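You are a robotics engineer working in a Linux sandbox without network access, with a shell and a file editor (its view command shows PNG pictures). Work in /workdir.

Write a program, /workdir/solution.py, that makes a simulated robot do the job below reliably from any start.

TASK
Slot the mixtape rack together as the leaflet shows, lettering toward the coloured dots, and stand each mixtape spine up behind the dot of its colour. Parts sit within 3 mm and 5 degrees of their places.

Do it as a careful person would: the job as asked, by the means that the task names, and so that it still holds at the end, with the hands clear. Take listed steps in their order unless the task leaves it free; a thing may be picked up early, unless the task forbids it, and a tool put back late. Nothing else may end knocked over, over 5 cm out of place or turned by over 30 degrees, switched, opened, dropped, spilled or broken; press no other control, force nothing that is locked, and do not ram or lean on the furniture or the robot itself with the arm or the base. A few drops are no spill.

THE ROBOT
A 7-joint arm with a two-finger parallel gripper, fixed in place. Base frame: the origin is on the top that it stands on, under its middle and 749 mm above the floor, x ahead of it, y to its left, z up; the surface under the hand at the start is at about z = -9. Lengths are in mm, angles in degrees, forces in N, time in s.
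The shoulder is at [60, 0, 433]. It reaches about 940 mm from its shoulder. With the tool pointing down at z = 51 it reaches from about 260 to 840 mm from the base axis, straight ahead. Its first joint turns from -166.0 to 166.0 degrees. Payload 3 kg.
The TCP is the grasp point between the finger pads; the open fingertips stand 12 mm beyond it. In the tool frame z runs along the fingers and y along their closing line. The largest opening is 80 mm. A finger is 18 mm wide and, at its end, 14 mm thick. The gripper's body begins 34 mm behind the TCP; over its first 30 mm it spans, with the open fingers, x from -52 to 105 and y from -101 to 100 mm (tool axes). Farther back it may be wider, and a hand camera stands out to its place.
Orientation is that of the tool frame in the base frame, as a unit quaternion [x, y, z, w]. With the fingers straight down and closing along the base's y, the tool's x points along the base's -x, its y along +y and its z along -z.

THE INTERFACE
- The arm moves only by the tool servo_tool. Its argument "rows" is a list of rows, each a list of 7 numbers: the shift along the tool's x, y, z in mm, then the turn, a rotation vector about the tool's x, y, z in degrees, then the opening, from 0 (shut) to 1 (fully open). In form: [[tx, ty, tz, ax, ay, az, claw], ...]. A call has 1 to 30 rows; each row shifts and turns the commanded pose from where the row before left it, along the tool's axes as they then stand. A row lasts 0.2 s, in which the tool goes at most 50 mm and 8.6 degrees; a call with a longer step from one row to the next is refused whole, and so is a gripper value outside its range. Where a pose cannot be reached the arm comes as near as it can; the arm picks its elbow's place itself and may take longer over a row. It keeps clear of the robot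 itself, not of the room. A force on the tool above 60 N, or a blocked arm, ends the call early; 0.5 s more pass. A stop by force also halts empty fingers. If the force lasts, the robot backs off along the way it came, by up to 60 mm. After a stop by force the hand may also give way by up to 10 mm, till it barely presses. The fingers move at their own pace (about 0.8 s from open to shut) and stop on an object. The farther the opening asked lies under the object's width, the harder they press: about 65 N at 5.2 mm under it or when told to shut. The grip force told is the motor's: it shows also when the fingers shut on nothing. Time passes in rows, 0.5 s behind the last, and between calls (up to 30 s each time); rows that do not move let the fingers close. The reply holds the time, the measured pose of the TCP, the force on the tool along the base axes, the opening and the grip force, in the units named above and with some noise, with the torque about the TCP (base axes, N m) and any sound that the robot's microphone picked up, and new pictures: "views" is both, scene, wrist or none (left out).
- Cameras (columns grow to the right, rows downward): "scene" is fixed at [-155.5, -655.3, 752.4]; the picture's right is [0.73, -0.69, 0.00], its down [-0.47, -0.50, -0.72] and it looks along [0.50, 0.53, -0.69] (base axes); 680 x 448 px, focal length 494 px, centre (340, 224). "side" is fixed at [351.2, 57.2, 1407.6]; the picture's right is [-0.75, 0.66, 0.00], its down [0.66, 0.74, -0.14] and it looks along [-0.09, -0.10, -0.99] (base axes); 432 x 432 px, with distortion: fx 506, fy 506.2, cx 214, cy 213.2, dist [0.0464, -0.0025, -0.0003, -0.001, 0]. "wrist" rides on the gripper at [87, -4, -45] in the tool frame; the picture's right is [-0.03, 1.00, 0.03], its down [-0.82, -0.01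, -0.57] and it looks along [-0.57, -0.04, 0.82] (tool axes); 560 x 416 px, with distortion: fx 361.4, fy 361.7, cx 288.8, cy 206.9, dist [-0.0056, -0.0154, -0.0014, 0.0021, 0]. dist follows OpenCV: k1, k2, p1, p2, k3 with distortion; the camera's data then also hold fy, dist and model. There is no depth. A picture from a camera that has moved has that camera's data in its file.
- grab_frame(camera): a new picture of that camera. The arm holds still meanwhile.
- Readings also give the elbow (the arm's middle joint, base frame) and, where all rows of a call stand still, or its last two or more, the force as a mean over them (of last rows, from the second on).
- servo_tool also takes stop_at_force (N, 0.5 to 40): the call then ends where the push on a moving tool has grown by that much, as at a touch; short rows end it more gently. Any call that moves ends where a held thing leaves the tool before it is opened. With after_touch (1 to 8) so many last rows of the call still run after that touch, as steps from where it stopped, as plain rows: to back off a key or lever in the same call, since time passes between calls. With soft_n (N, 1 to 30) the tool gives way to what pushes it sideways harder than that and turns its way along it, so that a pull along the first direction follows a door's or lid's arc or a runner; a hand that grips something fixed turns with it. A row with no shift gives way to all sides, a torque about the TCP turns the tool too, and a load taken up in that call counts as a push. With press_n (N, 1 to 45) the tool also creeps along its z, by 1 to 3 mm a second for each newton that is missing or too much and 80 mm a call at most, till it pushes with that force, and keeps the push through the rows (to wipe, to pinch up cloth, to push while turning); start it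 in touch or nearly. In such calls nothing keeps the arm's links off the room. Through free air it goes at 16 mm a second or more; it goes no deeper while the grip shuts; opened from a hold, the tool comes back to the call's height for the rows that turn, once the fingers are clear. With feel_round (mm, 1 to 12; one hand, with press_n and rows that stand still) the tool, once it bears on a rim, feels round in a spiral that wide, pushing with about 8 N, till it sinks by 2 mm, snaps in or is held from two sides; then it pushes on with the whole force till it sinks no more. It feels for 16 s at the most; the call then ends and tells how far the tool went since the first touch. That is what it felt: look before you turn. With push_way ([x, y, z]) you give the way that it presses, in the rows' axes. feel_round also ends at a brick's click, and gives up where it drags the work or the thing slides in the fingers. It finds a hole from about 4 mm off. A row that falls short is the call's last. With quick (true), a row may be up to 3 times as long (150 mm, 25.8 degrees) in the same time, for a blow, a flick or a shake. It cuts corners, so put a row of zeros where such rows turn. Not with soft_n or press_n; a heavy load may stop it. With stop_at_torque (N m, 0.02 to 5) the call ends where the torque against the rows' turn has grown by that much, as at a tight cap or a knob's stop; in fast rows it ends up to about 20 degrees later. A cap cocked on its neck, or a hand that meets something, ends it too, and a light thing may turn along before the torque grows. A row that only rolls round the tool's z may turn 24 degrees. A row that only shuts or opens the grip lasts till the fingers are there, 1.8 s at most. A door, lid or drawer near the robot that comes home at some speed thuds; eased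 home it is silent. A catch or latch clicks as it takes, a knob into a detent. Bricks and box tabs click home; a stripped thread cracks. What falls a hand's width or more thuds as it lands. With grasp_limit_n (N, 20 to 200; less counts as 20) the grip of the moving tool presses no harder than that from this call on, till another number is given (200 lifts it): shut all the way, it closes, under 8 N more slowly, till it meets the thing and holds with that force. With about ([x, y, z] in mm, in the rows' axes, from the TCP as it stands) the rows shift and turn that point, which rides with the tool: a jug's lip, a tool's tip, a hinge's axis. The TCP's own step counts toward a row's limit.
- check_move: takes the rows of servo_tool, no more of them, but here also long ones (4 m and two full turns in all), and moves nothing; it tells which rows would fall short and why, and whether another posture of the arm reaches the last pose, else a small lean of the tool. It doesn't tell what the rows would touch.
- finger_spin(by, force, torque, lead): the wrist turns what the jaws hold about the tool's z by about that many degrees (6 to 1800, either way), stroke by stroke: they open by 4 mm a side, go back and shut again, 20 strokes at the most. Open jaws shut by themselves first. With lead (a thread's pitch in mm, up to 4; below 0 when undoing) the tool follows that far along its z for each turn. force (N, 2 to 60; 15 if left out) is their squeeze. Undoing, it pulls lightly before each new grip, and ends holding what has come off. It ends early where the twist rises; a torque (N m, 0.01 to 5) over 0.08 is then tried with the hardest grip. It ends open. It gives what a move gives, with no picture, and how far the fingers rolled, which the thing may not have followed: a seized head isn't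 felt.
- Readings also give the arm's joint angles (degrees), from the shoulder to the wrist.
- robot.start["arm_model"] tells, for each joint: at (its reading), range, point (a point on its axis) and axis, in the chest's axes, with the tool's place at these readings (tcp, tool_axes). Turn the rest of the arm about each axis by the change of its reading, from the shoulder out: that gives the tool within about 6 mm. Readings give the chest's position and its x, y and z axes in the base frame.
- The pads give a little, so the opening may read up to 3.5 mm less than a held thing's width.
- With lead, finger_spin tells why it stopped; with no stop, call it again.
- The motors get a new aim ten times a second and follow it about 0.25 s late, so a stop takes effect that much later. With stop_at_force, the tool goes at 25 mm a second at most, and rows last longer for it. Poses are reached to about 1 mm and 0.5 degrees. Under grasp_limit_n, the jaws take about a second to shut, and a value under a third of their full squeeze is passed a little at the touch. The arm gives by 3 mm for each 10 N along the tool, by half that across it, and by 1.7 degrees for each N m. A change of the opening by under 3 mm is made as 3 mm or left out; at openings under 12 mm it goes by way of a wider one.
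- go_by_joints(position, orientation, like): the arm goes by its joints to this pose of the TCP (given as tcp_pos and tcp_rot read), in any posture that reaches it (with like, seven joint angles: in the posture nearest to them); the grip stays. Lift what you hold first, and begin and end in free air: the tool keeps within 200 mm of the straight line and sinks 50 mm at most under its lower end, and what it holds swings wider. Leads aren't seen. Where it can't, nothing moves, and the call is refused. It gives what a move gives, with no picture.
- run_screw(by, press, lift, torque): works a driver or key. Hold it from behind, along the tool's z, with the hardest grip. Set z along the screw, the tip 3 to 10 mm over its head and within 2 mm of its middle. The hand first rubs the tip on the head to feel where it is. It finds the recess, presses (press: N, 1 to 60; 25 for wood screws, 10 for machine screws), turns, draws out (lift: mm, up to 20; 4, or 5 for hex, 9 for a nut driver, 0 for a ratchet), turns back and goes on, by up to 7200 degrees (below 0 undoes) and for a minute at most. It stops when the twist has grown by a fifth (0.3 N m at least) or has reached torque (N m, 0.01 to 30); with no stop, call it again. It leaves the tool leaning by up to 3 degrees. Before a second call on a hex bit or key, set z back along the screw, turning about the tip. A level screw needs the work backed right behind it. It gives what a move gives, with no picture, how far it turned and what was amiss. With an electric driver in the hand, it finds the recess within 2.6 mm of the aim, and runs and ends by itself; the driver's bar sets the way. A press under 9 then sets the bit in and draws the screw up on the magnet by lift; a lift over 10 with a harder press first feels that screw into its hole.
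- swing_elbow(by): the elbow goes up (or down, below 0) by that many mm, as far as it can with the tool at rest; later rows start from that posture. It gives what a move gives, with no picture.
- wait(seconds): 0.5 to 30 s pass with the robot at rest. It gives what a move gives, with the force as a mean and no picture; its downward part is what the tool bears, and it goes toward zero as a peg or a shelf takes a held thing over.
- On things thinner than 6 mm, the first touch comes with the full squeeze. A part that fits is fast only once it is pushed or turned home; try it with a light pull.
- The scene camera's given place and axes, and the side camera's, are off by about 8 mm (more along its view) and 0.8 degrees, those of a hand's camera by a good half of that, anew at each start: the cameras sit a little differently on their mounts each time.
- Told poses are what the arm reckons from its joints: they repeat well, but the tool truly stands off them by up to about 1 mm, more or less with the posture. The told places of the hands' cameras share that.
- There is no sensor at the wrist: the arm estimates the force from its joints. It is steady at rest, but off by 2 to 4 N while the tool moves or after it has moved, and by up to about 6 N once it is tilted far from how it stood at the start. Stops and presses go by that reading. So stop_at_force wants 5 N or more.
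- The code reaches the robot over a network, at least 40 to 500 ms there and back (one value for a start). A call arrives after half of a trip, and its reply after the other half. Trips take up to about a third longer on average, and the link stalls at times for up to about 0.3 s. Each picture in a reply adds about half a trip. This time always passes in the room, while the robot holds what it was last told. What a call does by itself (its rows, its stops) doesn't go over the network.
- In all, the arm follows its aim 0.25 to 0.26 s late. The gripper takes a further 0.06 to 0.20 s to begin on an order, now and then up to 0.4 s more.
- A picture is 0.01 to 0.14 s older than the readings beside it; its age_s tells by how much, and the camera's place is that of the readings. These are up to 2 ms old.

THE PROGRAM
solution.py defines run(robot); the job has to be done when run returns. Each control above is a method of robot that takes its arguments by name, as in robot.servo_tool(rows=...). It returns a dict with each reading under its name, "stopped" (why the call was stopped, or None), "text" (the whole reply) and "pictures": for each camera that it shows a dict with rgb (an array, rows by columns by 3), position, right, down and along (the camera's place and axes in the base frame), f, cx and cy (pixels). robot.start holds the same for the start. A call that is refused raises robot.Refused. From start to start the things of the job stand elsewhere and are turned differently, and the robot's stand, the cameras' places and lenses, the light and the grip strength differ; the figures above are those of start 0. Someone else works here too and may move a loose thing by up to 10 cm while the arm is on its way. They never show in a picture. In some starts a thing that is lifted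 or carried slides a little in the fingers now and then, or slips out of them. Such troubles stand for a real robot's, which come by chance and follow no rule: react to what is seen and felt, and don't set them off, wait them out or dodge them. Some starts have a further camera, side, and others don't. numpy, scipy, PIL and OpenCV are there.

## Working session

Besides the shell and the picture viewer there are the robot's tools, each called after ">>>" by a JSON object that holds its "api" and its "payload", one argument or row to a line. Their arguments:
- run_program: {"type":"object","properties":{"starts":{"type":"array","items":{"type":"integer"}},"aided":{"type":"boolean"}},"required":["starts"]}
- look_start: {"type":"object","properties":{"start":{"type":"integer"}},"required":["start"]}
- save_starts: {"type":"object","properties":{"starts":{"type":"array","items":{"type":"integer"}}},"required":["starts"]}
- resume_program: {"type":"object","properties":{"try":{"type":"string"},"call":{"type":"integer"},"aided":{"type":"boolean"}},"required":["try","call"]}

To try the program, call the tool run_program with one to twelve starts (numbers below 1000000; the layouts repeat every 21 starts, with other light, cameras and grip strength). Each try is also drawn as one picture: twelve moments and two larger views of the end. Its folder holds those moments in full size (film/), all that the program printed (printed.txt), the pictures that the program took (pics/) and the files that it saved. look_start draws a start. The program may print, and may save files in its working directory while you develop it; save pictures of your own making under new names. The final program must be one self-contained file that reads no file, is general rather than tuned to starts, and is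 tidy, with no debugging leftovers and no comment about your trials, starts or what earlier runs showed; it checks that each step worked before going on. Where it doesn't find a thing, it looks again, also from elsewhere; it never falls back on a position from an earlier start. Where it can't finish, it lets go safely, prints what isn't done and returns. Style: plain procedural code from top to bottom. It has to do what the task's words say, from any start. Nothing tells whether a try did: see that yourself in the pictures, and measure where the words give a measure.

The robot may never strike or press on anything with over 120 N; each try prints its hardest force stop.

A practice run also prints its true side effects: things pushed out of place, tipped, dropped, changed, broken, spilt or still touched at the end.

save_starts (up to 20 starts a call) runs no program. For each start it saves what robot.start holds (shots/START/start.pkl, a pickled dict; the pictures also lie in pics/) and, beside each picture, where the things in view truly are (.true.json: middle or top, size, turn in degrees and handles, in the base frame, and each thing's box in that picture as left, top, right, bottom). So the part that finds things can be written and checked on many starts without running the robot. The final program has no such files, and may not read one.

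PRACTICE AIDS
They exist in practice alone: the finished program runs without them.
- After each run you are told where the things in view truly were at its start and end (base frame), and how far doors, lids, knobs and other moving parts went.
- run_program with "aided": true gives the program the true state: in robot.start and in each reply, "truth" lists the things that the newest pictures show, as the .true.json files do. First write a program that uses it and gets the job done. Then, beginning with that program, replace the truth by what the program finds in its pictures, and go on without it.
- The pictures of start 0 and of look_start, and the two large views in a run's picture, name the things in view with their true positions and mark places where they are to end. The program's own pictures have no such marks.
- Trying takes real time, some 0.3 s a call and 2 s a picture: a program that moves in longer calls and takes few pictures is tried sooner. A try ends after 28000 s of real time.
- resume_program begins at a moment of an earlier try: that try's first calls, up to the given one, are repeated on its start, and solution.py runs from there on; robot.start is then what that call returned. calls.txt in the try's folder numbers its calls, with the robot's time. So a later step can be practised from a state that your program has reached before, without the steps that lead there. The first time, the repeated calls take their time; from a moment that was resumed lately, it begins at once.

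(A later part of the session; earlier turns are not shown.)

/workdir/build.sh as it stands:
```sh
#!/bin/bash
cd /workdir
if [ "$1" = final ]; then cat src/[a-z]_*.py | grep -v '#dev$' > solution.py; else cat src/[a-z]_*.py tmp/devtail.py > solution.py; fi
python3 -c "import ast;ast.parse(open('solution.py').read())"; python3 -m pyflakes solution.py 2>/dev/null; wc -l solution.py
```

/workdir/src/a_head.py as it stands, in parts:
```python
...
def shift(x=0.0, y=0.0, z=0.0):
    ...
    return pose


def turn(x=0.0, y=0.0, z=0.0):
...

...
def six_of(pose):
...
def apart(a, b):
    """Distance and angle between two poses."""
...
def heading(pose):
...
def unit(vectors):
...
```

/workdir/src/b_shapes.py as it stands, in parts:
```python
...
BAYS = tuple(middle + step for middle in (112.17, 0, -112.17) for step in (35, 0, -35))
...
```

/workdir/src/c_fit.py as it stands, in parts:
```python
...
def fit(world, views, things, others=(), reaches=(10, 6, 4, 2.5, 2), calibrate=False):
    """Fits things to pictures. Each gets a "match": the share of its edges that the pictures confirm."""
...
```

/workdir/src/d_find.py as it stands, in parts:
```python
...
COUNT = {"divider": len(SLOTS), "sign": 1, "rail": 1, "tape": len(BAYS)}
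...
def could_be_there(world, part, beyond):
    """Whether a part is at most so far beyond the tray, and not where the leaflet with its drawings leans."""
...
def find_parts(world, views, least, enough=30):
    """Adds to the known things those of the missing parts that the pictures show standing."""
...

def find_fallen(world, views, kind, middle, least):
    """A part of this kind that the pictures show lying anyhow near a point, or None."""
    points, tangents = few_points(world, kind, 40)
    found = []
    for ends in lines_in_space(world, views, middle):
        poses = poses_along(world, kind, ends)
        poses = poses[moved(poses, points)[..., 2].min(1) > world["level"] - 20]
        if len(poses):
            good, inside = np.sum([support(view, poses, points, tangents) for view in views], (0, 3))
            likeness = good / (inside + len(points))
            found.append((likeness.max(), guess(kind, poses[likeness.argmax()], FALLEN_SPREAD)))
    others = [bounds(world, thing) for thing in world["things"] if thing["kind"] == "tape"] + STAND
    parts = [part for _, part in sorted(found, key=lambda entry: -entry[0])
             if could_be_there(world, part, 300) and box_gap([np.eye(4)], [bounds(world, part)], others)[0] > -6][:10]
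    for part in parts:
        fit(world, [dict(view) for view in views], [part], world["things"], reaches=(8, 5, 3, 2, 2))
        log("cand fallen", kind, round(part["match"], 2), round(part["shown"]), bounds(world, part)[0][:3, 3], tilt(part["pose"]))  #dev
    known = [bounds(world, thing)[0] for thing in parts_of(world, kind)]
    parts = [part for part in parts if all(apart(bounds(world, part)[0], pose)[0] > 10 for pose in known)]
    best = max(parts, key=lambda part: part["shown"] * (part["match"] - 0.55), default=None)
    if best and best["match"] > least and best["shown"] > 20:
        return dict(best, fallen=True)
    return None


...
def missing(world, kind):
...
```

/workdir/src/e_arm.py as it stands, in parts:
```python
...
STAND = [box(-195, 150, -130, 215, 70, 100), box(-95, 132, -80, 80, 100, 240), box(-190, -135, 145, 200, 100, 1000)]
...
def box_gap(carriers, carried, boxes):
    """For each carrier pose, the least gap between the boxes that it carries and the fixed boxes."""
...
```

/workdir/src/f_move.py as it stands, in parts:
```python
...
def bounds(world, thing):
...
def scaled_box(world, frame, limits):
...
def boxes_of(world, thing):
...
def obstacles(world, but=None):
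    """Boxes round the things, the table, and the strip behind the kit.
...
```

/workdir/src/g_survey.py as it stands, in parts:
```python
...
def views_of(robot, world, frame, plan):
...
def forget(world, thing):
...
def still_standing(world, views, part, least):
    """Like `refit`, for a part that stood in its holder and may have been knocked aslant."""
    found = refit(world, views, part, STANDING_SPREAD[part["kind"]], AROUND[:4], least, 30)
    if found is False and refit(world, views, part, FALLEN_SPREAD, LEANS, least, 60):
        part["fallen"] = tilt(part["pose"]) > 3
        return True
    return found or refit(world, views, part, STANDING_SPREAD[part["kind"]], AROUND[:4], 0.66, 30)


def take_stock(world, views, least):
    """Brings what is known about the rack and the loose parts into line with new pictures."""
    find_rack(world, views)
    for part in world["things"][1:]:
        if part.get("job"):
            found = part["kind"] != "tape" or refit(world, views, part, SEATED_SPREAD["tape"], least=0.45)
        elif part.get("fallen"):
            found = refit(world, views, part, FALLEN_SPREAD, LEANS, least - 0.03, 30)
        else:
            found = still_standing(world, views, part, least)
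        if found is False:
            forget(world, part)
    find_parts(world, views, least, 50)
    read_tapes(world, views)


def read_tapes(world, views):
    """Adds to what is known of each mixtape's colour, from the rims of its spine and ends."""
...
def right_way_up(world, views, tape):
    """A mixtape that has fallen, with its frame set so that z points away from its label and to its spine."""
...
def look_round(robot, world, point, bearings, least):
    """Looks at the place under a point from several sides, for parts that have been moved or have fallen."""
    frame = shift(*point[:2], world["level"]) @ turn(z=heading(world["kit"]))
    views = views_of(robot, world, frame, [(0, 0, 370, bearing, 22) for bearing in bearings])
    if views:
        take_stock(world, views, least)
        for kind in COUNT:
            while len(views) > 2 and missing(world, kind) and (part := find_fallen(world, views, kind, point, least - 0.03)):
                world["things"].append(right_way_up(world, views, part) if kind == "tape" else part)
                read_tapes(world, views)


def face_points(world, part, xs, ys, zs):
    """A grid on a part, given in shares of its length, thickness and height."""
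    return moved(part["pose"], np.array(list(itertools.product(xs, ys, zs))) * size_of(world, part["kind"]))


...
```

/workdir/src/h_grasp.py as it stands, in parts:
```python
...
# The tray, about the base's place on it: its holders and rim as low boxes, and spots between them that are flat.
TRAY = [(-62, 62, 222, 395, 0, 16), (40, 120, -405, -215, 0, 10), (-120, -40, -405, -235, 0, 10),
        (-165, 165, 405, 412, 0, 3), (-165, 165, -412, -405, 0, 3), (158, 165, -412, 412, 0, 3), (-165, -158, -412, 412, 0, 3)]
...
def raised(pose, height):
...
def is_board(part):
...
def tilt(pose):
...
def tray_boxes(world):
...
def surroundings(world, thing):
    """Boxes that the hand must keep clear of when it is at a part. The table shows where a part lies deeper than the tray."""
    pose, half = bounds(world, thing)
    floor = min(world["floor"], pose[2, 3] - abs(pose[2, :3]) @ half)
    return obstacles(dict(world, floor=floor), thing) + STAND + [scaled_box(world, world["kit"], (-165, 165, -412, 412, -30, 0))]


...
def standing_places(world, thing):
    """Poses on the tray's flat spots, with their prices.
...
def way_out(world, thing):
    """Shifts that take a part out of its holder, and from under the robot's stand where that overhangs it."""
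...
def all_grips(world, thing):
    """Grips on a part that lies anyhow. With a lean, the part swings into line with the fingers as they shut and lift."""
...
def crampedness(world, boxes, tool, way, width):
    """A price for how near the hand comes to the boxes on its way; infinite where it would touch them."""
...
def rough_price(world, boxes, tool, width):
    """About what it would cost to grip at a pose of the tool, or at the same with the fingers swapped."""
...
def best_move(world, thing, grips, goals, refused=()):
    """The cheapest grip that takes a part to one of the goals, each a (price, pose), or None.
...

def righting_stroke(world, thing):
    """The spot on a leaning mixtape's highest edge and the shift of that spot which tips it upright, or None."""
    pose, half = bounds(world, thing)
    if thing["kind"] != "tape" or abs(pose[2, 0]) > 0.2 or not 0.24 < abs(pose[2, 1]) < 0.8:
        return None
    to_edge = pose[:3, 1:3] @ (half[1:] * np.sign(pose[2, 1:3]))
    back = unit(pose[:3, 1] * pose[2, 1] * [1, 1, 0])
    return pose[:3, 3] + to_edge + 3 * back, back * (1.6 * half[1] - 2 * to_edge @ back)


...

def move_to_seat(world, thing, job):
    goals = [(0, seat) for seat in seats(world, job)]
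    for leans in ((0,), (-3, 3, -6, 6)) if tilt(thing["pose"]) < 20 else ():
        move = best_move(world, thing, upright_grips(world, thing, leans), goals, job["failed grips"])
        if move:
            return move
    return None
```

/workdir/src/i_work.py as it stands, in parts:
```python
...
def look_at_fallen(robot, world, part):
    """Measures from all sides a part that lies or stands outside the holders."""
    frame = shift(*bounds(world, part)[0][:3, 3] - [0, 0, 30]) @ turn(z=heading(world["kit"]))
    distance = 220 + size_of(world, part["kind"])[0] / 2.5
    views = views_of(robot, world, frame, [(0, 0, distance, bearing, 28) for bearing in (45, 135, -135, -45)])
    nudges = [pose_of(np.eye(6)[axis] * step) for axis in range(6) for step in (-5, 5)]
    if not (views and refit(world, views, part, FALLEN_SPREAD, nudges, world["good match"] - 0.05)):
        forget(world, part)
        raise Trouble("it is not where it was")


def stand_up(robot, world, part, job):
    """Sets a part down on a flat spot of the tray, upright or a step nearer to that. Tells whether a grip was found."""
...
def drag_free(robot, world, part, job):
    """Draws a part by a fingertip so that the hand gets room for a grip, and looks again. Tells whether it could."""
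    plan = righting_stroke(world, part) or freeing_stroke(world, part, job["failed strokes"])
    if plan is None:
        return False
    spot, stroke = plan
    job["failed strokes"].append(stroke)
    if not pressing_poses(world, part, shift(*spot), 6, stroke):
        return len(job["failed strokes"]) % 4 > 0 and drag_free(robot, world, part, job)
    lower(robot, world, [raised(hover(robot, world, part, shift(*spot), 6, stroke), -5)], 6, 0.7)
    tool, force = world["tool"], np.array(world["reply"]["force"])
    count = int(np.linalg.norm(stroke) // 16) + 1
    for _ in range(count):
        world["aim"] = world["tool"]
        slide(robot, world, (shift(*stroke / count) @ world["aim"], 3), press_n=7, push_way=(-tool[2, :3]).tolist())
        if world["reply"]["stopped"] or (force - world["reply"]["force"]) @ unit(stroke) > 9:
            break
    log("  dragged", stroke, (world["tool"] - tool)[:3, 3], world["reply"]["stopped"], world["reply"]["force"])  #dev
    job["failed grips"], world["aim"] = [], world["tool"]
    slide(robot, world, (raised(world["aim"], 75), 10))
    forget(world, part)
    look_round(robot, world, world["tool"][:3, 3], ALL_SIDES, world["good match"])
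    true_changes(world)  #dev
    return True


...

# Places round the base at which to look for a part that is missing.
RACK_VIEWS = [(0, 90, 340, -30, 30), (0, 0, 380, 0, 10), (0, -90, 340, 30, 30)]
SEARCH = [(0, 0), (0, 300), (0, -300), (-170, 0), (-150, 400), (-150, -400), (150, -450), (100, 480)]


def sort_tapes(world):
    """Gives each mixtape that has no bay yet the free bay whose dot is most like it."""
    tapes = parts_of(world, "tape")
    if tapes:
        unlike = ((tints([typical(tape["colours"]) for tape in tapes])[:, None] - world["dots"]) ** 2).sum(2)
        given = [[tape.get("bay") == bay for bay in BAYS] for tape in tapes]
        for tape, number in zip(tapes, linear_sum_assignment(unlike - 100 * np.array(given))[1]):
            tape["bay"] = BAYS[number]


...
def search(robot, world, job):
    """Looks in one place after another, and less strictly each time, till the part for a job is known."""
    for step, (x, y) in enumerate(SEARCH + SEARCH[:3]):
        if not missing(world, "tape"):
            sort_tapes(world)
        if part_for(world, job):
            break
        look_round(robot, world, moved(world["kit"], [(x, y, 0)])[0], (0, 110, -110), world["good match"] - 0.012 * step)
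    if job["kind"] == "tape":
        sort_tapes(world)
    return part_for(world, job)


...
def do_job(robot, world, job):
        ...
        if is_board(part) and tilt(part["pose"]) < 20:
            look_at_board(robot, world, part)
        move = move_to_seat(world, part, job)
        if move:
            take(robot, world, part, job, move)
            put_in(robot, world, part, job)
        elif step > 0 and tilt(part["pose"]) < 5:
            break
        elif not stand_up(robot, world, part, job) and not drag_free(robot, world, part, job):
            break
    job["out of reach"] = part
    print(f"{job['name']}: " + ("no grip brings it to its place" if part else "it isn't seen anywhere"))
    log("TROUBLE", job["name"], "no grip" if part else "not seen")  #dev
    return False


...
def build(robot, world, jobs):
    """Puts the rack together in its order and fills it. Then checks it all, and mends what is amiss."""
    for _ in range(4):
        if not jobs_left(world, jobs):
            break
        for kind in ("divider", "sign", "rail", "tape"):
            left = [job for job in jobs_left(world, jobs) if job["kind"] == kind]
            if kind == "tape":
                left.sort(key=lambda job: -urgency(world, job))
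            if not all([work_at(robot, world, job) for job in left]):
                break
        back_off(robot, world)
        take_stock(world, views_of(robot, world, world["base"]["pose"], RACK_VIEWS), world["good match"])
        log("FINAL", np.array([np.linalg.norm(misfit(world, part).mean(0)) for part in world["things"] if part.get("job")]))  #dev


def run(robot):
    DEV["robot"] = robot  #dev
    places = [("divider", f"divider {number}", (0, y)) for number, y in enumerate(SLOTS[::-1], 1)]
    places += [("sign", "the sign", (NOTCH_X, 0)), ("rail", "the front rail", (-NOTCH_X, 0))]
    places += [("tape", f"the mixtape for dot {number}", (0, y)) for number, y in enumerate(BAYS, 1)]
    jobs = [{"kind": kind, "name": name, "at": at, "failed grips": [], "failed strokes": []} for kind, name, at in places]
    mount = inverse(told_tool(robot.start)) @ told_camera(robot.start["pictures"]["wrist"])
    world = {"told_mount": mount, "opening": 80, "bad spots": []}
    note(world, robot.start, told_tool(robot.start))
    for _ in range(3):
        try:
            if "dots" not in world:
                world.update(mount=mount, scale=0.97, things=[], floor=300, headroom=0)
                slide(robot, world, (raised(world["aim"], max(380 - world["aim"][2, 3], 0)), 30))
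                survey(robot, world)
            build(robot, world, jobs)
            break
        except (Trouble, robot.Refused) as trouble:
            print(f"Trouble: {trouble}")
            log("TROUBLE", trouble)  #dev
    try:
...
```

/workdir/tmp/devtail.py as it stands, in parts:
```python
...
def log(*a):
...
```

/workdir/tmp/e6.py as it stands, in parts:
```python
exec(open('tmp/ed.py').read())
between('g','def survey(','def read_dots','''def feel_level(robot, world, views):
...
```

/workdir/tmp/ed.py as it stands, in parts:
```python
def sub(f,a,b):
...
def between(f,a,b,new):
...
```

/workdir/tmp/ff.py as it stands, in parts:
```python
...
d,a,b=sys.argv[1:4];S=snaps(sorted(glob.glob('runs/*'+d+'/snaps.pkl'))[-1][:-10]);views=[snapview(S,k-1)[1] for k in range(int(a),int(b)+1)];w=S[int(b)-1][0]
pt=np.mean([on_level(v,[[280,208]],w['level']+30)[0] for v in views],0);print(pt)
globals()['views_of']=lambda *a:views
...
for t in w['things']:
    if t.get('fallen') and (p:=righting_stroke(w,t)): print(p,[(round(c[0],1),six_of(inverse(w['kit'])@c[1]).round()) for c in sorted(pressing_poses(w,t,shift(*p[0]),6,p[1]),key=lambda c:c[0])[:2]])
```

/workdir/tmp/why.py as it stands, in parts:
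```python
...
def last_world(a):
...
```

```bash
cd /workdir && for s in 104 101 109; do echo == $s; grep -n -e '!!' -e TROUBLE -e UNKNOWN -e DROP -e 'stand up' -e dragged -e missed runs/034_start$s/log.txt | grep -v -e thud -e "don't hold" | cut -c1-125 | awk -F: '!seen[$2]++' | head -44; done; cat tmp/plan2.py | tail -40
```

```text
== 104
54:  !! 72.3 {'stopped in row 21': 'the force on the tool passed its limit at 60 N (the readings are from after the stop); th
55:  !! 75.1 {'stopped in row 5': 'the force on the tool passed its limit at 60 N (the readings are from after the stop); the
137:DROP divider [-1.4 240.2 154.4 -3.2 -7.5 -174.2]
181:stand up 92.083 to [-80.4 225.7 75.0 -110.4 29.6 110.4]
196:stand up 89.855 to [-105.8 240.4 0.0 0.0 -0.0 -90.0]
283:DROP tape [69.9 -230.5 99.0 -3.4 -3.2 -179.6]
316:  dragged [1.7 52.5 0.0] [1.8 51.0 -18.6] None [0.3, -1.5, 8.2]
351:  dragged [1.4 52.3 0.0] [1.1 50.7 -17.8] None [-1.3, -5.6, 6.5]
386:  dragged [1.4 52.2 0.0] [0.2 48.4 -21.8] None [-0.6, -12.9, 5.6]
420:  dragged [1.3 52.1 0.0] [0.2 48.9 -22.0] None [-1.5, -13.6, 6.7]
456:  dragged [1.1 52.0 0.0] [0.1 50.0 -19.7] None [-1.0, -10.2, 4.5]
490:  dragged [1.1 52.0 0.0] [0.7 49.0 -21.9] None [-2.8, -11.1, 5.5]
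522:  dragged [1.1 52.0 0.0] [0.7 48.6 -22.2] None [-1.6, -13.6, 5.3]
555:  dragged [1.2 51.4 0.0] [2.4 48.5 -21.9] None [1.5, -14.8, 2.6]
585:TROUBLE the mixtape for dot 5 no grip
608:DROP tape [74.8 -343.0 111.9 -4.7 -2.1 -0.1]
644:  !! 1466.0 {'out of reach, approached as far as the arm can': "row 2 (row 2: the arm would meet the robot's body; short 
645:  dragged [-0.8 33.7 0.0] [-1.9 33.1 -22.0] None [-0.9, -0.3, -0.7]
646:  !! 1497.8 {'out of reach, approached as far as the arm can': 'row 6 (row 6: joint 5 at its end (1 is at the shoulder); 
675:  !! 1544.7 {'out of reach, approached as far as the arm can': "row 2 (row 2: the arm would meet the robot's body; short 
676:  dragged [-0.8 33.7 0.0] [-1.0 34.1 -23.9] None [-1.0, -1.2, -0.3]
677:  !! 1576.4 {'out of reach, approached as far as the arm can': 'row 6 (row 6: joint 5 at its end (1 is at the shoulder); 
707:  !! 1624.6 {'out of reach, approached as far as the arm can': "row 2 (row 2: the arm would meet the robot's body; short 
708:  dragged [-0.8 33.5 0.0] [-1.5 33.2 -25.4] None [-0.3, -1.5, -1.6]
709:  !! 1656.2 {'out of reach, approached as far as the arm can': 'row 6 (row 6: joint 5 at its end (1 is at the shoulder); 
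739:  !! 1703.9 {'out of reach, approached as far as the arm can': "row 2 (row 2: the arm would meet the robot's body; short 
740:  dragged [-0.8 33.7 0.0] [-1.7 32.8 -24.3] None [0.0, -0.7, -0.3]
741:  !! 1735.7 {'out of reach, approached as far as the arm can': 'row 6 (row 6: joint 5 at its end (1 is at the shoulder); 
771:  !! 1783.0 {'out of reach, approached as far as the arm can': "row 2 (row 2: the arm would meet the robot's body; short 
772:  dragged [-0.8 33.4 0.0] [-0.6 33.7 -25.2] None [-0.5, -0.4, 0.1]
773:  !! 1815.1 {'out of reach, approached as far as the arm can': 'row 6 (row 6: joint 5 at its end (1 is at the shoulder); 
802:  !! 1864.3 {'out of reach, approached as far as the arm can': "row 2 (row 2: the arm would meet the robot's body; short 
803:  dragged [-0.8 33.3 0.0] [-1.2 32.9 -25.7] None [-1.1, -0.7, -0.8]
804:  !! 1896.1 {'out of reach, approached as far as the arm can': 'row 6 (row 6: joint 5 at its end (1 is at the shoulder); 
834:  !! 1944.5 {'out of reach, approached as far as the arm can': "row 2 (row 2: the arm would meet the robot's body; short 
835:  dragged [-0.7 33.4 0.0] [-1.5 32.8 -24.9] None [0.1, -0.8, -0.2]
836:  !! 1976.5 {'out of reach, approached as far as the arm can': 'row 6 (row 6: joint 5 at its end (1 is at the shoulder); 
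865:  !! 2024.3 {'out of reach, approached as far as the arm can': "row 2 (row 2: the arm would meet the robot's body; short 
866:  dragged [-0.8 33.4 0.0] [-1.7 33.9 -24.1] None [-0.3, -1.2, -1.2]
867:  !! 2056.0 {'out of reach, approached as far as the arm can': 'row 6 (row 6: joint 5 at its end (1 is at the shoulder); 
894:TROUBLE the mixtape for dot 7 no grip
917:DROP tape [-56.6 -268.9 154.8 1.4 -5.1 0.2]
959:stand up 78.969 to [-105.8 206.7 52.4 -69.3 -69.3 -69.3]
974:stand up 89.804 to [-105.8 240.4 0.0 -0.0 -0.0 90.0]
== 101
135:DROP divider [-3.4 233.1 155.9 -5.7 2.9 5.6]
178:stand up 89.882 to [-129.6 313.2 74.1 -110.4 -29.6 -110.4]
195:stand up 90.019 to [-104.5 284.9 -0.0 0.0 0.0 90.0]
302:DROP tape [75.1 -369.3 88.4 1.9 0.1 -179.8]
363:DROP tape [72.7 -295.3 123.3 1.4 -2.1 1.8]
419:DROP tape [49.7 -167.6 156.2 -6.5 3.7 -167.9]
463:stand up 89.987 to [104.5 204.2 51.7 -69.3 69.3 69.3]
479:stand up 90.009 to [-104.5 284.9 -0.0 -0.0 0.0 -90.0]
500:TROUBLE the mixtape for dot 5 there is no clear way for the arm [231.4 207.8 205.3 109.1 -121.7 19.1]
518:UNKNOWN white mixtape [208.0, -348.0, 38.0] 174.0 0 [4.0, 71.0]
529:TROUBLE the mixtape for dot 5 there is no clear way for the arm [231.6 206.9 205.3 102.9 -115.6 27.4]
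558:TROUBLE the mixtape for dot 5 there is no clear way for the arm [228.1 201.6 204.9 104.1 -115.0 27.6]
624:DROP tape [50.4 -269.1 155.5 1.0 3.3 3.6]
654:  dragged [-28.8 -74.6 -0.0] [-29.3 -76.1 -3.1] None [3.5, 0.6, 6.7]
684:stand up 68.489 to [-16.6 -298.9 51.7 46.7 80.9 -46.7]
699:TROUBLE the mixtape for dot 7 it is not where it was [242.7 -406.6 228.3 -79.0 -153.1 -7.8]
728:stand up 90.012 to [-104.5 284.9 -0.0 0.0 0.0 90.0]
== 109
135:DROP divider [4.4 292.6 156.1 -5.3 -3.6 6.8]
178:stand up 89.558 to [109.5 268.3 77.6 -69.3 69.3 69.3]
193:TROUBLE divider 4 it is not where it was [178.5 -518.8 267.5 154.9 -84.3 12.2]
234:stand up 87.371 to [-94.3 222.6 77.6 -90.7 52.4 90.7]
249:stand up 89.889 to [-109.5 298.6 0.0 0.0 -0.0 -90.0]
344:DROP tape [76.4 -234.6 125.3 -3.5 -0.4 179.7]
382:  dragged [-4.2 -35.1 0.0] [-4.3 -35.1 9.5] None [0.1, -0.9, 10.1]
400:  !! 906.4 {'out of reach, approached as far as the arm can': "row 4 (row 4: the arm would meet the robot's body; short b
402:  missed [-2.7 -4.6 -18.5 -0.1 -0.2 0.1] 22.1 [-0.9, -0.8, 0.6]
403:TROUBLE the mixtape for dot 5 the fingers did not get round it [199.5 47.6 83.9 -178.2 11.3 16.3]
404:  !! 909.8 {'out of reach, approached as far as the arm can': "row 2 (row 2: the arm would meet the robot's body; short b
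462:DROP tape [72.5 -385.3 93.4 -0.3 2.6 2.8]
494:stand up 110.837 to [109.5 263.8 54.2 -69.3 -69.3 -69.3]
504:TROUBLE the mixtape for dot 1 something is in the way where it was to stand [153.8 -489.8 56.4 -6.9 -104.9 -4.8]
530:stand up 107.968 to [-92.1 218.7 54.2 -46.7 -80.9 -46.7]
535:  missed [0.6 -0.5 -4.8 0.0 0.2 -0.1] 72.9 [-1.3, -0.2, 2.7]
536:TROUBLE the mixtape for dot 1 the fingers did not get round it [313.2 227.3 20.3 160.6 -23.3 -2.0]
557:stand up 109.262 to [-92.1 218.7 54.2 -46.7 -80.9 -46.7]
562:  missed [-1.0 -0.1 -4.6 0.1 0.1 -0.1] 72.9 [-0.8, -1.5, 2.4]
563:TROUBLE the mixtape for dot 1 the fingers did not get round it [307.9 228.9 21.7 160.7 -26.8 -23.4]
584:stand up 109.211 to [-92.1 218.7 54.2 -46.7 -80.9 -46.7]
589:  missed [-0.2 -0.4 -5.0 0.1 0.1 -0.2] 72.8 [-1.3, -1.2, 2.0]
590:TROUBLE the mixtape for dot 1 the fingers did not get round it [328.9 223.0 22.1 160.6 -26.7 -23.4]
611:stand up 109.192 to [-92.1 218.7 54.2 -46.7 -80.9 -46.7]
616:  missed [1.0 -0.3 -5.5 0.3 0.1 0.0] 72.8 [0.3, -0.5, 1.5]
617:TROUBLE the mixtape for dot 1 the fingers did not get round it [333.9 221.0 20.6 160.8 -23.7 -2.6]
638:stand up 109.292 to [-92.1 218.7 54.2 -46.7 -80.9 -46.7]
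653:stand up 89.787 to [-109.5 298.6 0.0 -0.0 -0.0 90.0]
713:DROP tape [-49.8 -204.9 156.1 -2.0 -5.9 8.7]
792:DROP tape [30.0 -187.2 155.3 3.8 1.5 10.0]
827:stand up 36.816 to [-109.5 298.6 0.0 -0.0 -0.0 90.0]
    out=[]
    for _ in range(8):
        t0=time.time()
        move=move_to_seat(w,part,job)
        if move: out.append(sim_move(w,part,move,seats(w,job)[move['goal']])+' SEAT');break
        places=standing_places(w,part)
        move=best_move(w,part,all_grips(w,part),places,[]) if places else None
        if not move and (st:=(freeing_stroke(w,part,[]) or (0,None))[1]) is not None:
            out.append('DRAG%s'%(st@w['kit'][:3,:2]).round());part['pose']=shift(*st)@part['pose'];continue
        if not move and kind=='tape' and 'DEFER' not in out:
            out.append('DEFER');free=[b for b in BAYS if b!=job['at'][1] and not any(t.get('job') and t['job']['at'][1]==b for t in parts_of(w,'tape'))]
            for t,b in zip([t for t in parts_of(w,'tape') if t is not part and not t.get('job')],free): t.update(job=job,pose=seats(w,dict(job,at=(0,b)))[0])
            continue
        if not move: out.append('NOGRIP(%d places, %.0fs)'%(len(places),time.time()-t0));break
        pl=places[move['goal']][1];sl=180-tilt(move['from']@move['hold'])
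        out.append('[%.0fs span%.0f slant%.0f '%(time.time()-t0,move['span'],sl)+sim_move(w,part,move,pl)+' tilt%.0f at %s]'%(tilt(pl),(inverse(w['kit'])@pl)[:2,3].round()))
    return ' '.join(out)
kind='tape'
if A[0]=='real':
    for w,views in pickle.load(open('tmp/fallen.pkl','rb')):
        w['bad spots']=[];t=w['things'][-1];job=[j for j in mkjobs()[6:] if not any(t.get('job') and t['job']['at']==j['at'] for t in parts_of(w,'tape'))][0]
        print(recover(w,t,job),flush=True)
else:
  kind=A[0]
  for s in map(int,A[1:]):
    w=full_shot(s);jobs=mkjobs();rng=np.random.default_rng(int(os.environ.get('SEED',0))+s)
    for t,b in zip(parts_of(w,'tape'),rng.permutation(9)): t['bay']=BAYS[b]
    n=rng.integers(6,15) if kind=='tape' else rng.integers(4)
    for job in jobs[:n]:
        p=part_for(w,job)
        if p: p.update(job=job,pose=seats(w,job)[0])
    job=jobs[n];part=part_for(w,job)
    if not part: continue
    L,T,H=size_of(w,kind);home=(inverse(w['kit'])@part['pose'])[:2,3]
    while True:
        x,y=home+rng.normal(0,70,2);z=0 if abs(x)<165 and abs(y)<412 else -9
        part['pose']=w['kit']@shift(x,y,z+T/2)@turn(z=rng.uniform(0,360))@turn(x=90)@shift(z=-H/2)
        if box_gap([np.eye(4)],[bounds(w,part)],tray_boxes(w))[0]<0: part['pose']=raised(part['pose'],10)
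        if box_gap([np.eye(4)],[bounds(w,part)],obstacles(dict(w,floor=-99),part))[0]>0: break
    print(s,n,round(x),round(y),part['pose'][:2,3].round(),recover(w,part,job),flush=True)
```

```bash
cd /workdir && cp -r src tmp/src_bak_034 && cat tmp/ed.py && cat > tmp/e1.py <<'E'
exec(open('tmp/ed.py').read())
# A: implausible finds
sub('d','''def find_fallen(world, views, kind, middle, least):''','''def could_lie_there(world, part, others):
    """Whether a part is near the tray, and neither inside something solid nor where a closer look has shown nothing."""
    pose, half = bounds(world, part)
    solid = boxes_of(world, world["base"]) + [scaled_box(world, world["kit"], limits) for limits in (TRAY_SLAB, DIVIDER_HOLDER)]
    boxes = [bounds(world, thing) for thing in others[1:] if "tape" in (thing["kind"], part["kind"])] + STAND
    return (could_be_there(world, part, 300) and box_gap([np.eye(4)], [(pose, half)], boxes)[0] > -6
            and box_gap([np.eye(4)], [(pose, np.ones(3))], solid)[0] > 0
            and not any(apart(pose, other)[0] < 5 and abs(pose[:3, 1] @ other[:3, 1]) > 0.99 for other in world["phantoms"]))


def find_fallen(world, views, kind, middle, least):''')
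between('d','''    others = [bounds(world, thing) for thing in world["things"] if thing["kind"] == "tape"] + STAND''','''        log("cand fallen"''','''    others = [thing for thing in world["things"] if not thing.get("doubted")]
    ranked = (part for _, part in sorted(found, key=lambda entry: -entry[0]) if could_lie_there(world, part, others))
    parts = list(itertools.islice(ranked, 10))
    for part in parts:
        fit(world, [dict(view) for view in views], [part], others, reaches=(8, 5, 3, 2, 2))
''')
sub('h','''TRAY = [(-62, 62, 222, 395, 0, 16), (40, 120, -405, -215, 0, 10), (-120, -40, -405, -235, 0, 10),''','''TRAY_SLAB, DIVIDER_HOLDER = (-165, 165, -412, 412, -30, 0), (-62, 62, 222, 395, 0, 16)
TRAY = [DIVIDER_HOLDER, (40, 120, -405, -215, 0, 10), (-120, -40, -405, -235, 0, 10),''')
sub('h','''[scaled_box(world, world["kit"], (-165, 165, -412, 412, -30, 0))]''','''[scaled_box(world, world["kit"], TRAY_SLAB)]''')
# B: doubted
sub('g','''        part["fallen"] = tilt(part["pose"]) > 3
        return True
    return found or''','''        part["fallen"], found = tilt(part["pose"]) > 3, True
    part["doubted"] = found is False
    return found or''')
between('g','''    if views:
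        take_stock(world, views, least)
        for kind in COUNT:''','''def face_points''','''    for _ in range(4 if views else 0):
        take_stock(world, views, least)
        finds = (find_fallen(world, views, kind, point, least - 0.03) for kind in COUNT if missing(world, kind))
        part = next(filter(None, finds), None) if len(views) > 2 else None
        if part is None:
            break
        world["things"].append(right_way_up(world, views, part) if part["kind"] == "tape" else part)
    read_tapes(world, views)


''')
sub('g','''    find_parts(world, views, least, 50)
    read_tapes(world, views)
''','''    find_parts(world, views, least, 50)
''')
sub('i','''        take_stock(world, views_of(robot, world, world["base"]["pose"], RACK_VIEWS), world["good match"])
''','''        views = views_of(robot, world, world["base"]["pose"], RACK_VIEWS)
        take_stock(world, views, world["good match"])
        read_tapes(world, views)
        world["phantoms"] = []
''')
sub('i','''world["good match"] - 0.05)):
        forget(world, part)''','''world["good match"] - 0.05)):
        world["phantoms"].append(bounds(world, part)[0])
        forget(world, part)''')
sub('i','''"bad spots": []}''','''"bad spots": [], "phantoms": []}''')
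# C: bays
sub('i','''    """Gives each mixtape that has no bay yet the free bay whose dot is most like it."""''','''    """Gives each mixtape that has no bay yet, or has fallen, the free bay whose dot is most like it."""''')
sub('i','''[[tape.get("bay") == bay for bay in BAYS]''','''[[tape.get("bay") == bay and not tape.get("fallen") for bay in BAYS]''')
# D: search
sub('i','''# Places round the base at which to look for a part that is missing.
RACK_VIEWS = [(0, 90, 340, -30, 30), (0, 0, 380, 0, 10), (0, -90, 340, 30, 30)]
''','''RACK_VIEWS = [(0, 90, 340, -30, 30), (0, 0, 380, 0, 10), (0, -90, 340, 30, 30)]
# Places round the base at which to look for a part that is missing, and where along the tray each kind's holder is.
''')
sub('i','''(150, -450), (100, 480)]
''','''(150, -450), (100, 480)]
HOLDER_Y = {"divider": 300, "sign": 0, "rail": 0, "tape": -300}
''')
sub('i','''    for step, (x, y) in enumerate(SEARCH + SEARCH[:3]):''','''    spots = sorted(SEARCH, key=lambda spot: abs(spot[0]) + abs(spot[1] - HOLDER_Y[job["kind"]]) / 2)
    for step, (x, y) in enumerate(spots + spots[:3]):''')
sub('i','''(0, 110, -110), world''','''ALL_SIDES, world''')
# strokes
between('h','''def righting_stroke''','''def move_to_seat''','''def to_highest_edge(pose, half):
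    """The way from a box's middle to the middle of the highest of its long edges."""
    return pose[:3, 1:3] @ (half[1:] * np.sign(pose[2, 1:3]))


def times_tried(stroke, tried):
    return sum(unit(other) @ unit(stroke) > 0.9 for other in tried)


def righting_stroke(world, thing, tried):
    """The spot on a leaning mixtape's highest edge and the shift of that spot which tips it upright, or None."""
    pose, half = bounds(world, thing)
    to_edge, back = to_highest_edge(pose, half), unit(pose[:3, 1] * pose[2, 1] * [1, 1, 0])
    if thing["kind"] != "tape" or abs(pose[2, 0]) > 0.2 or not 0.24 < abs(pose[2, 1]) < 0.65 or times_tried(back, tried):
        return None
    return pose[:3, 3] + to_edge - 4 * back, back * (1.6 * half[1] - 2 * to_edge @ back)


def freeing_stroke(world, thing, tried):
    """The spot on a fallen part and the shift that best draws it to where a grip across it has room, or None.

    A part that leans on something is drawn lengthwise only. The tray is liked better than what lies beyond it.
    """
    pose, half = bounds(world, thing)
    if abs(pose[2, 1]) < 0.4 or abs(pose[2, 0]) > 0.55 or is_board(thing) or pose[2, 3] > world["level"] + 38:
        return None
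    flat, boxes, choices = abs(pose[2, 1]) > 0.87, surroundings(world, thing), []
    under_side = pose[2, 3] - half[1] if flat else world["level"]
    tool = shift(*pose[:2, 3], under_side + 14) @ turn(z=heading(pose)) @ turn(y=180)
    angles = heading(world["kit"]) + np.arange(0, 360, 15) if flat else heading(pose) + np.array([0, 4, -4, 180, 184, 176])
    for angle, distance in itertools.product(angles, (30, 55, 80, 105, 130, 160, 190)):
        stroke = turn(z=angle)[:3, 0] * distance
        way = [shift(*part) for part in np.linspace(0, stroke, 8)]
        gaps, steps = (box_gap(way, [(raised(pose, 2), half)], some)
                       for some in (obstacles(dict(world, floor=-400), thing), tray_boxes(world)))
        if gaps.min() > min(gaps[0], 8) - 1:
            price = (distance / 60 + 8 * (steps.min() < min(steps[0], 0) - 1) + 6 * times_tried(stroke, tried)
                     + 3 * (not could_be_there(world, dict(thing, pose=way[-1] @ thing["pose"]), 0)))
            choices.append((price + rough_price(world, boxes, way[-1] @ tool, 80), stroke))
    price, stroke = min(choices, key=lambda choice: choice[0], default=(np.inf, None))
    spot = pose[:3, 3] + ([0, 0, half[1] / abs(pose[2, 1])] if flat else to_highest_edge(pose, half))
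    return (spot, stroke) if price < 21 else None


''')
sub('i','''righting_stroke(world, part) or''','''righting_stroke(world, part, job["failed strokes"]) or''')
sub('i','''        elif not stand_up(robot''','''        elif len(job["failed grips"]) > 1 and drag_free(robot, world, part, job):
            continue
        elif not stand_up(robot''')
E
python3 tmp/e1.py && ./build.sh && sed -i "s/righting_stroke(w,t)/righting_stroke(w,t,[])/; s/^pt=np.mean/w.setdefault('phantoms',[]);pt=np.mean/" tmp/ff.py && (python3 tmp/ff.py start105 62 65 | tail -3; python3 tmp/why.py start104 start108 start107:38 2>&1 | tail)
```

```text
def sub(f,a,b):
    import glob
    f=glob.glob('/workdir/src/'+f+'_*.py')[0] if len(f)==1 else f
    s=open(f).read(); assert s.count(a)==1,(f,a,s.count(a)); open(f,'w').write(s.replace(a,b))
def between(f,a,b,new):
    import glob
    f=glob.glob('/workdir/src/'+f+'_*.py')[0] if len(f)==1 else f
    s=open(f).read();i=s.index(a);j=s.index(b,i) if b else len(s);open(f,'w').write(s[:i]+new+s[j:])
2047 solution.py
[ 301.09 -469.82   30.67]
11.10617470741272 [('tape', array([ 315., -431.,   33.]), 11), ('tape', array([ 294., -446.,   40.]), 17)] {'divider': 0, 'sign': 0, 'rail': 0, 'tape': 0}
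(array([ 295.46, -439.46,   74.07]), array([ -3.28, -16.9 ,   0.  ])) [(np.float64(0.3), array([  50., -331.,   85.,  115.,  138.,    0.])), (np.float64(0.3), array([  50., -331.,   85.,  147.,  104.,    0.]))]
start104 tape [  44. -209.   28.] 48 DRAG[-190.  -10.] [2s span16 slant36 t8/3p0 tilt0 at [-106.  288.]] t2/1p0 SEAT
start108 divider [  3. 193.  18.] 57 NOGRIP(88 places, 1s)
start107:38 divider [-92. 416.   0.] 102 DRAG[27. 48.] [4s span60 slant0 d12/2p9 tilt90 at [-108.  264.]] [2s span8 slant45 d5/1p4 tilt0 at [-108.  294.]] d7/1p3 SEAT
```

```bash
cd /workdir && cat > tmp/t1.py <<'E'
import sys;sys.argv=['x']
__name__='m';exec(open('tmp/why.py').read())
for dx in (0,-25,-42,42):
    w=last_world('start108');part=[t for t in w['things'] if t.get('fallen')][0]
    part['pose']=shift(*w['kit'][:3,0]*dx)@part['pose']
    G=all_grips(w,part);boxes=surroundings(w,part);way=way_out(w,part)
    ok=[g for g in G if crampedness(w,boxes,g['from']@g['hold'],way,g['round'])<np.inf]
    print(dx,len(G),len(ok),[(six_of(g['hold']).round(),g['span'].round()) for g in ok[:2]])
    m=best_move(w,part,G,standing_places(w,part),[]);print(m and (six_of(m['hold']).round(),m['price']))
E
python3 tmp/t1.py
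```

```text
0 1574 0 []
None
-25 1574 1 [(array([ 47.,  -9.,  38.,   0., 127., 127.]), np.float64(44.0))]
(array([ 47.,  -9.,  38.,   0., 127., 127.]), np.float64(27.51258406189785))
-42 1574 2 [(array([ 52.,   0.,  57.,   0., 165.,   0.]), np.float64(8.0)), (array([ 47.,   0.,  55.,   0., 180.,   0.]), np.float64(8.0))]
(array([ 47.,   0.,  55.,   0., 180.,   0.]), np.float64(28.550822292053148))
42 1574 2 [(array([ -52.,    0.,   57.,   -0., -165.,   -0.]), np.float64(8.0)), (array([-47.,  -9.,  38., -90.,   0.,   0.]), np.float64(44.0))]
(array([-47.,  -9.,  38., -90.,   0.,   0.]), np.float64(17.79961608184856))
```

```bash
cd /workdir && cat > tmp/e1.py <<'E'
exec(open('tmp/ed.py').read())
sub('h','''(30, 55, 80, 105, 130, 160, 190)''','''(28, 42, 60, 80, 105, 130, 160, 190)''')
sub('h','''            choices.append((price + rough_price(world, boxes, way[-1] @ tool, 80), stroke))''','''            at_most = np.inf if flat else 20 - distance / 30
            choices.append((price + min(rough_price(world, boxes, way[-1] @ tool, 80), at_most), stroke))''')
sub('h','''    A part that leans on something is drawn lengthwise only. The tray is liked better than what lies beyond it.''','''    A part that leans on something is drawn lengthwise only, and as far as it goes if there is no such room.''')
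E
python3 tmp/e1.py && python3 tmp/why.py start108 2>&1 | tail -2; for a in "start116 65 68" "start112 71 74" "start112 232 235"; do python3 tmp/ff.py $a | sed -n 2p; done; grep -n "snap" runs/034_start116/log.txt | awk -F: '$1>289' | head -1
```

```text
start108 divider [  3. 193.  18.] 57 DRAG[-42.   0.] [1s span8 slant7 d29/2p0 tilt0 at [108. 294.]] d8/1p2 SEAT
3.1550889015197754 [('tape', array([ 213., -539.,   17.]), 89)] {'divider': 0, 'sign': 0, 'rail': 0, 'tape': 0}
8.625372409820557 [('tape', array([ 313., -555.,   41.]), 9), ('tape', array([ 271., -577.,   42.]), 29)] {'divider': 0, 'sign': 0, 'rail': 0, 'tape': 0}
6.065007209777832 [('tape', array([ 286., -470.,   24.]), 88)] {'divider': 0, 'sign': 0, 'rail': 0, 'tape': 1}
292: snap 64 t 720.0
```

```bash
cd /workdir && python3 tmp/ff.py start116 64 67 | sed -n 2p; ./build.sh; sed -n 1,60p src/c_fit.py; cat src/e_arm.py; cat src/[a-z]_*.py | grep -v '#dev$' | awk 'length>120' | wc -l;  cat src/[a-z]_*.py | grep -v '#dev$' | awk 'length>128' | wc -l
```

```text
9.180931806564331 [('tape', array([ 165., -689.,   45.]), 17), ('tape', array([ 163., -704.,   51.]), 16)] {'divider': 0, 'sign': 0, 'rail': 0, 'tape': 0}
2048 solution.py
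# ---------------------------------------------------------------- pictures

def told_camera(picture):
    pose = shift(*picture["position"])
    pose[:3, :3] = Rotation.from_matrix(np.array([picture["right"], picture["down"], picture["along"]]).T).as_matrix()
    return pose


def told_tool(reply):
    pose = shift(*reply["tcp_pos"])
    pose[:3, :3] = Rotation.from_quat(reply["tcp_rot"]).as_matrix()
    return pose


def view_of(picture):
    image = np.asarray(picture["rgb"], np.float32)
    smooth = cv2.GaussianBlur(image, (0, 0), 0.6)
    return {"image": smooth, "camera": told_camera(picture), "dist": picture.get("dist", [0] * 5),
            "focal": np.array([picture["f"], picture.get("fy", picture["f"])]),
            "centre": np.array([picture["cx"], picture["cy"]]) - 0.5,
            "grain": np.median(np.linalg.norm(np.diff(smooth, axis=1), axis=2))}


def wrist_view(world, picture, width):
    view = view_of(picture)
    view.update(tool=view["camera"] @ inverse(world["told_mount"]), slack=np.eye(4), width=width)
    view["camera"] = view["tool"] @ world["mount"]
    return view


def pixels(view, points):
    """Pixels of points that are given in the camera's frame."""
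    depth = np.maximum(points[..., 2], 1e-3)
    x, y = points[..., 0] / depth, points[..., 1] / depth
    k1, k2, p1, p2, k3 = view["dist"]
    a, b = np.clip(x, -1.2, 1.2), np.clip(y, -0.9, 0.9)
    r = a * a + b * b
    gain = 1 + r * (k1 + r * (k2 + r * k3))
    bent = np.stack([x * gain + 2 * p1 * a * b + p2 * (r + 2 * a * a),
                     y * gain + 2 * p2 * a * b + p1 * (r + 2 * b * b)], -1)
    return np.clip(bent * view["focal"] + view["centre"], -9999, 9999)


def project(view, points):
    return pixels(view, moved(inverse(view["camera"]), points))


def in_picture(view, spots, border=2):
    rows, columns = view["image"].shape[:2]
    return np.all((spots >= border) & (spots <= np.array([columns, rows]) - 1 - border), -1)


def colours_at(view, spots):
    """Colours at a two-dimensional array of pixels."""
    return cv2.remap(view["image"], spots.astype(np.float32), None, cv2.INTER_LINEAR, borderMode=cv2.BORDER_REPLICATE)


def rays(view, spots):
    flat = (np.asarray(spots, float).reshape(-1, 1, 2) - view["centre"]) / view["focal"]
    flat = cv2.undistortPoints(flat, np.eye(3), np.array(view["dist"], float)).reshape(-1, 2)
# ---------------------------------------------------------------- the arm and what it must keep clear of

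def box(x0, x1, y0, y1, z0, z1):
    low, high = np.array([x0, y0, z0], float), np.array([x1, y1, z1], float)
    return shift(*(low + high) / 2), (high - low) / 2


SHOULDER, UPPER_ARM, FOREARM, WRIST = np.array([(60, 0, 433), (82.5, 0, 316), (-82.5, 0, 384), (-88, 0, 207)])
JOINT_RANGE = np.array([(-164, 164), (-99, 99), (-164, 164), (30, 174), (-164, 164), (-33, 125), (-209, 119)], float)
STAND = [box(-195, 150, -130, 215, 70, 100), box(-95, 132, -80, 80, 100, 240), box(-190, -135, 145, 200, 100, 1000)]
HAND = [box(-27, 27, -102, 102, -60, -34), box(-32, 32, -102, 102, -105, -60), box(-45, 45, -92, 92, -150, -105),
        box(-53, -25, -19, 19, -95, -51), box(62, 116, -22, 22, -85, -38), box(25, 70, -10, 10, -100, -62)]
# Balls round the links: the link's number, the middle in the link's frame, the radius.
BALLS = np.array([(1, 0, -75, 0, 58), (1, 0, -25, 0, 60), (1, 0, -30, -70, 60), (1, 0, 0, -120, 60), (1, 0, 0, -170, 60),
                  (2, 0, 25, 0, 60), (2, 0, 75, 0, 58), (2, 0, 30, 70, 60), (2, 0, 0, 120, 58), (2, 0, 0, 170, 58),
                  (3, 0, 0, 230, 58), (3, 82, 55, 316, 56), (4, 0, -55, 0, 56), (4, -80, 0, 80, 58),
                  (5, 0, 0, -230, 56), (5, 0, 45, -170, 48), (5, 0, 85, -110, 36), (5, 0, 90, -55, 38),
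                  (5, 0, 82, 0, 50), (5, 0, 35, 0, 50), (6, 0, -5, 0, 50), (6, -88, 0, -35, 48), (6, -88, 0, 25, 48)], float)
TRUNK, FAR_LINKS = BALLS[:, 0] <= 2, BALLS[:, 0] >= 5


def about(axis, angles):
    """Rotation matrices about y (axis 1) or z (axis 2) for angles in radians."""
    angles = np.asarray(angles, float)
    i, j = (axis + 1) % 3, (axis + 2) % 3
    matrix = np.zeros(angles.shape + (3, 3))
    matrix[..., axis, axis] = 1
    matrix[..., i, i] = matrix[..., j, j] = np.cos(angles)
    matrix[..., j, i], matrix[..., i, j] = np.sin(angles), -np.sin(angles)
    return matrix


def arm_at(postures):
    """The tool's poses and the balls' middles for rows of joint angles."""
    angles = np.radians(np.atleast_2d(postures))
    rotation, origin = np.eye(3), np.tile(SHOULDER, (len(angles), 1))
    balls = np.zeros((len(angles), len(BALLS), 3))
    for joint, offset in enumerate((None, None, UPPER_ARM, FOREARM, None, WRIST, None)):
        rotation = rotation @ about(2 - joint % 2, angles[:, joint])
        own = BALLS[:, 0] == joint + 1
        balls[:, own] = origin[:, None] + BALLS[own, 1:4] @ rotation.transpose(0, 2, 1)
        if offset is not None:
            origin = origin + rotation @ offset
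    tools = np.tile(np.eye(4), (len(angles), 1, 1))
    tools[:, :3, :3], tools[:, :3, 3] = rotation, origin
    return tools, balls


def postures_for(tool, step=3.0):
    """Rows of joint angles that bring the tool to a pose, one for each `step` of the last joint and each branch."""
    q7 = np.radians(np.repeat(np.arange(*JOINT_RANGE[6], step), 4))
    wrist_branch, shoulder_branch = np.tile([1, 1, -1, -1], len(q7) // 4), np.tile([1, -1], len(q7) // 2)
    sixth = tool[:3, :3] @ about(2, -q7)
    span = np.einsum("nij,ni->nj", sixth, tool[:3, 3] - sixth @ WRIST - SHOULDER)
    upper, fore = np.linalg.norm(UPPER_ARM), np.linalg.norm(FOREARM)
    with np.errstate(invalid="ignore"):
        q4 = (np.arccos(((span ** 2).sum(1) - upper ** 2 - fore ** 2) / (2 * upper * fore))
              + np.arccos(UPPER_ARM @ FOREARM / upper / fore))
        in_fourth = about(1, -q4) @ UPPER_ARM + FOREARM
        q6 = (wrist_branch * np.arccos(in_fourth[:, 2] / np.hypot(span[:, 0], span[:, 2]))
              - np.arctan2(span[:, 0], span[:, 2]))
        in_fifth = np.einsum("nij,nj->ni", about(1, q6), span)
        q5 = np.arctan2(0, in_fourth[:, 0]) - np.arctan2(in_fifth[:, 1], in_fifth[:, 0])
        third = sixth @ about(1, -q6) @ about(2, -q5) @ about(1, -q4)
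        q2 = shoulder_branch * np.arccos(third[:, 2, 2])
        q1 = np.arctan2(shoulder_branch * third[:, 1, 2], shoulder_branch * third[:, 0, 2])
        q3 = np.arctan2(shoulder_branch * third[:, 2, 1], -shoulder_branch * third[:, 2, 0])
        postures = (np.degrees(np.c_[q1, q2, q3, q4, q5, q6, q7]) - JOINT_RANGE[:, 0]) % 360 + JOINT_RANGE[:, 0]
        return postures[np.all((postures > JOINT_RANGE[:, 0] + 2) & (postures < JOINT_RANGE[:, 1] - 2), 1)]


def stacked(boxes):
    return np.array([pose for pose, _ in boxes]), np.array([half for _, half in boxes])


def box_gap(carriers, carried, boxes):
    """For each carrier pose, the least gap between the boxes that it carries and the fixed boxes."""
    (own, own_half), (fixed, fixed_half) = stacked(carried), stacked(boxes)
    relative = inverse(np.asarray(carriers)[:, None] @ own)[:, :, None] @ fixed
    other = np.swapaxes(relative[..., :3, :3], -1, -2)
    crossed = np.cross(np.eye(3)[:, None], other[..., None, :, :]).reshape(other.shape[:-2] + (9, 3))
    axes = np.concatenate([np.broadcast_to(np.eye(3), other.shape), other, unit(crossed + 1e-6)], -2)
    gaps = (abs(axes @ relative[..., :3, 3:]) - abs(axes) @ own_half[:, None, :, None]
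            - abs(axes @ relative[..., :3, :3]) @ fixed_half[:, :, None])
    return gaps.max((3, 4)).min((1, 2))


def ball_gap(middles, radii, boxes):
    poses, halves = stacked(boxes)
    beyond = abs(moved(inverse(poses), middles[:, None])) - halves[:, None]
    return (np.linalg.norm(np.maximum(beyond, 0), axis=-1) - radii).min((1, 2))


def arm_gap(postures, boxes, carried):
    """For each posture, the least gap of the links to the boxes, the stand, each other and what the tool carries."""
    tools, balls = arm_at(postures)
    radii = BALLS[:, 4]
    between = np.linalg.norm(balls[:, TRUNK, None] - balls[:, None, FAR_LINKS], axis=-1)
    return np.min([ball_gap(balls[:, ~TRUNK], radii[~TRUNK], boxes + STAND),
                   ball_gap(moved(inverse(tools), balls[:, TRUNK]), radii[TRUNK], carried),
                   (between - radii[TRUNK, None] - radii[FAR_LINKS]).min((1, 2))], 0)


def awkwardness(postures):
    """Least with the elbow up and all joints far from their ends."""
    room = np.minimum(postures - JOINT_RANGE[:, 0], JOINT_RANGE[:, 1] - postures)
    q2, q3 = np.radians(postures[:, 1:3]).T
    return (3 * (np.maximum(1 - room / [25, 25, 25, 12, 25, 25, 25], 0) ** 2).sum(1) + 2 * (np.sin(q2) * np.sin(q3)) ** 2
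            + (postures[:, 2] / 110) ** 2 + (postures[:, 4] / 110) ** 2 + 6 * (abs(postures[:, 4]) > 90))


54
2
```

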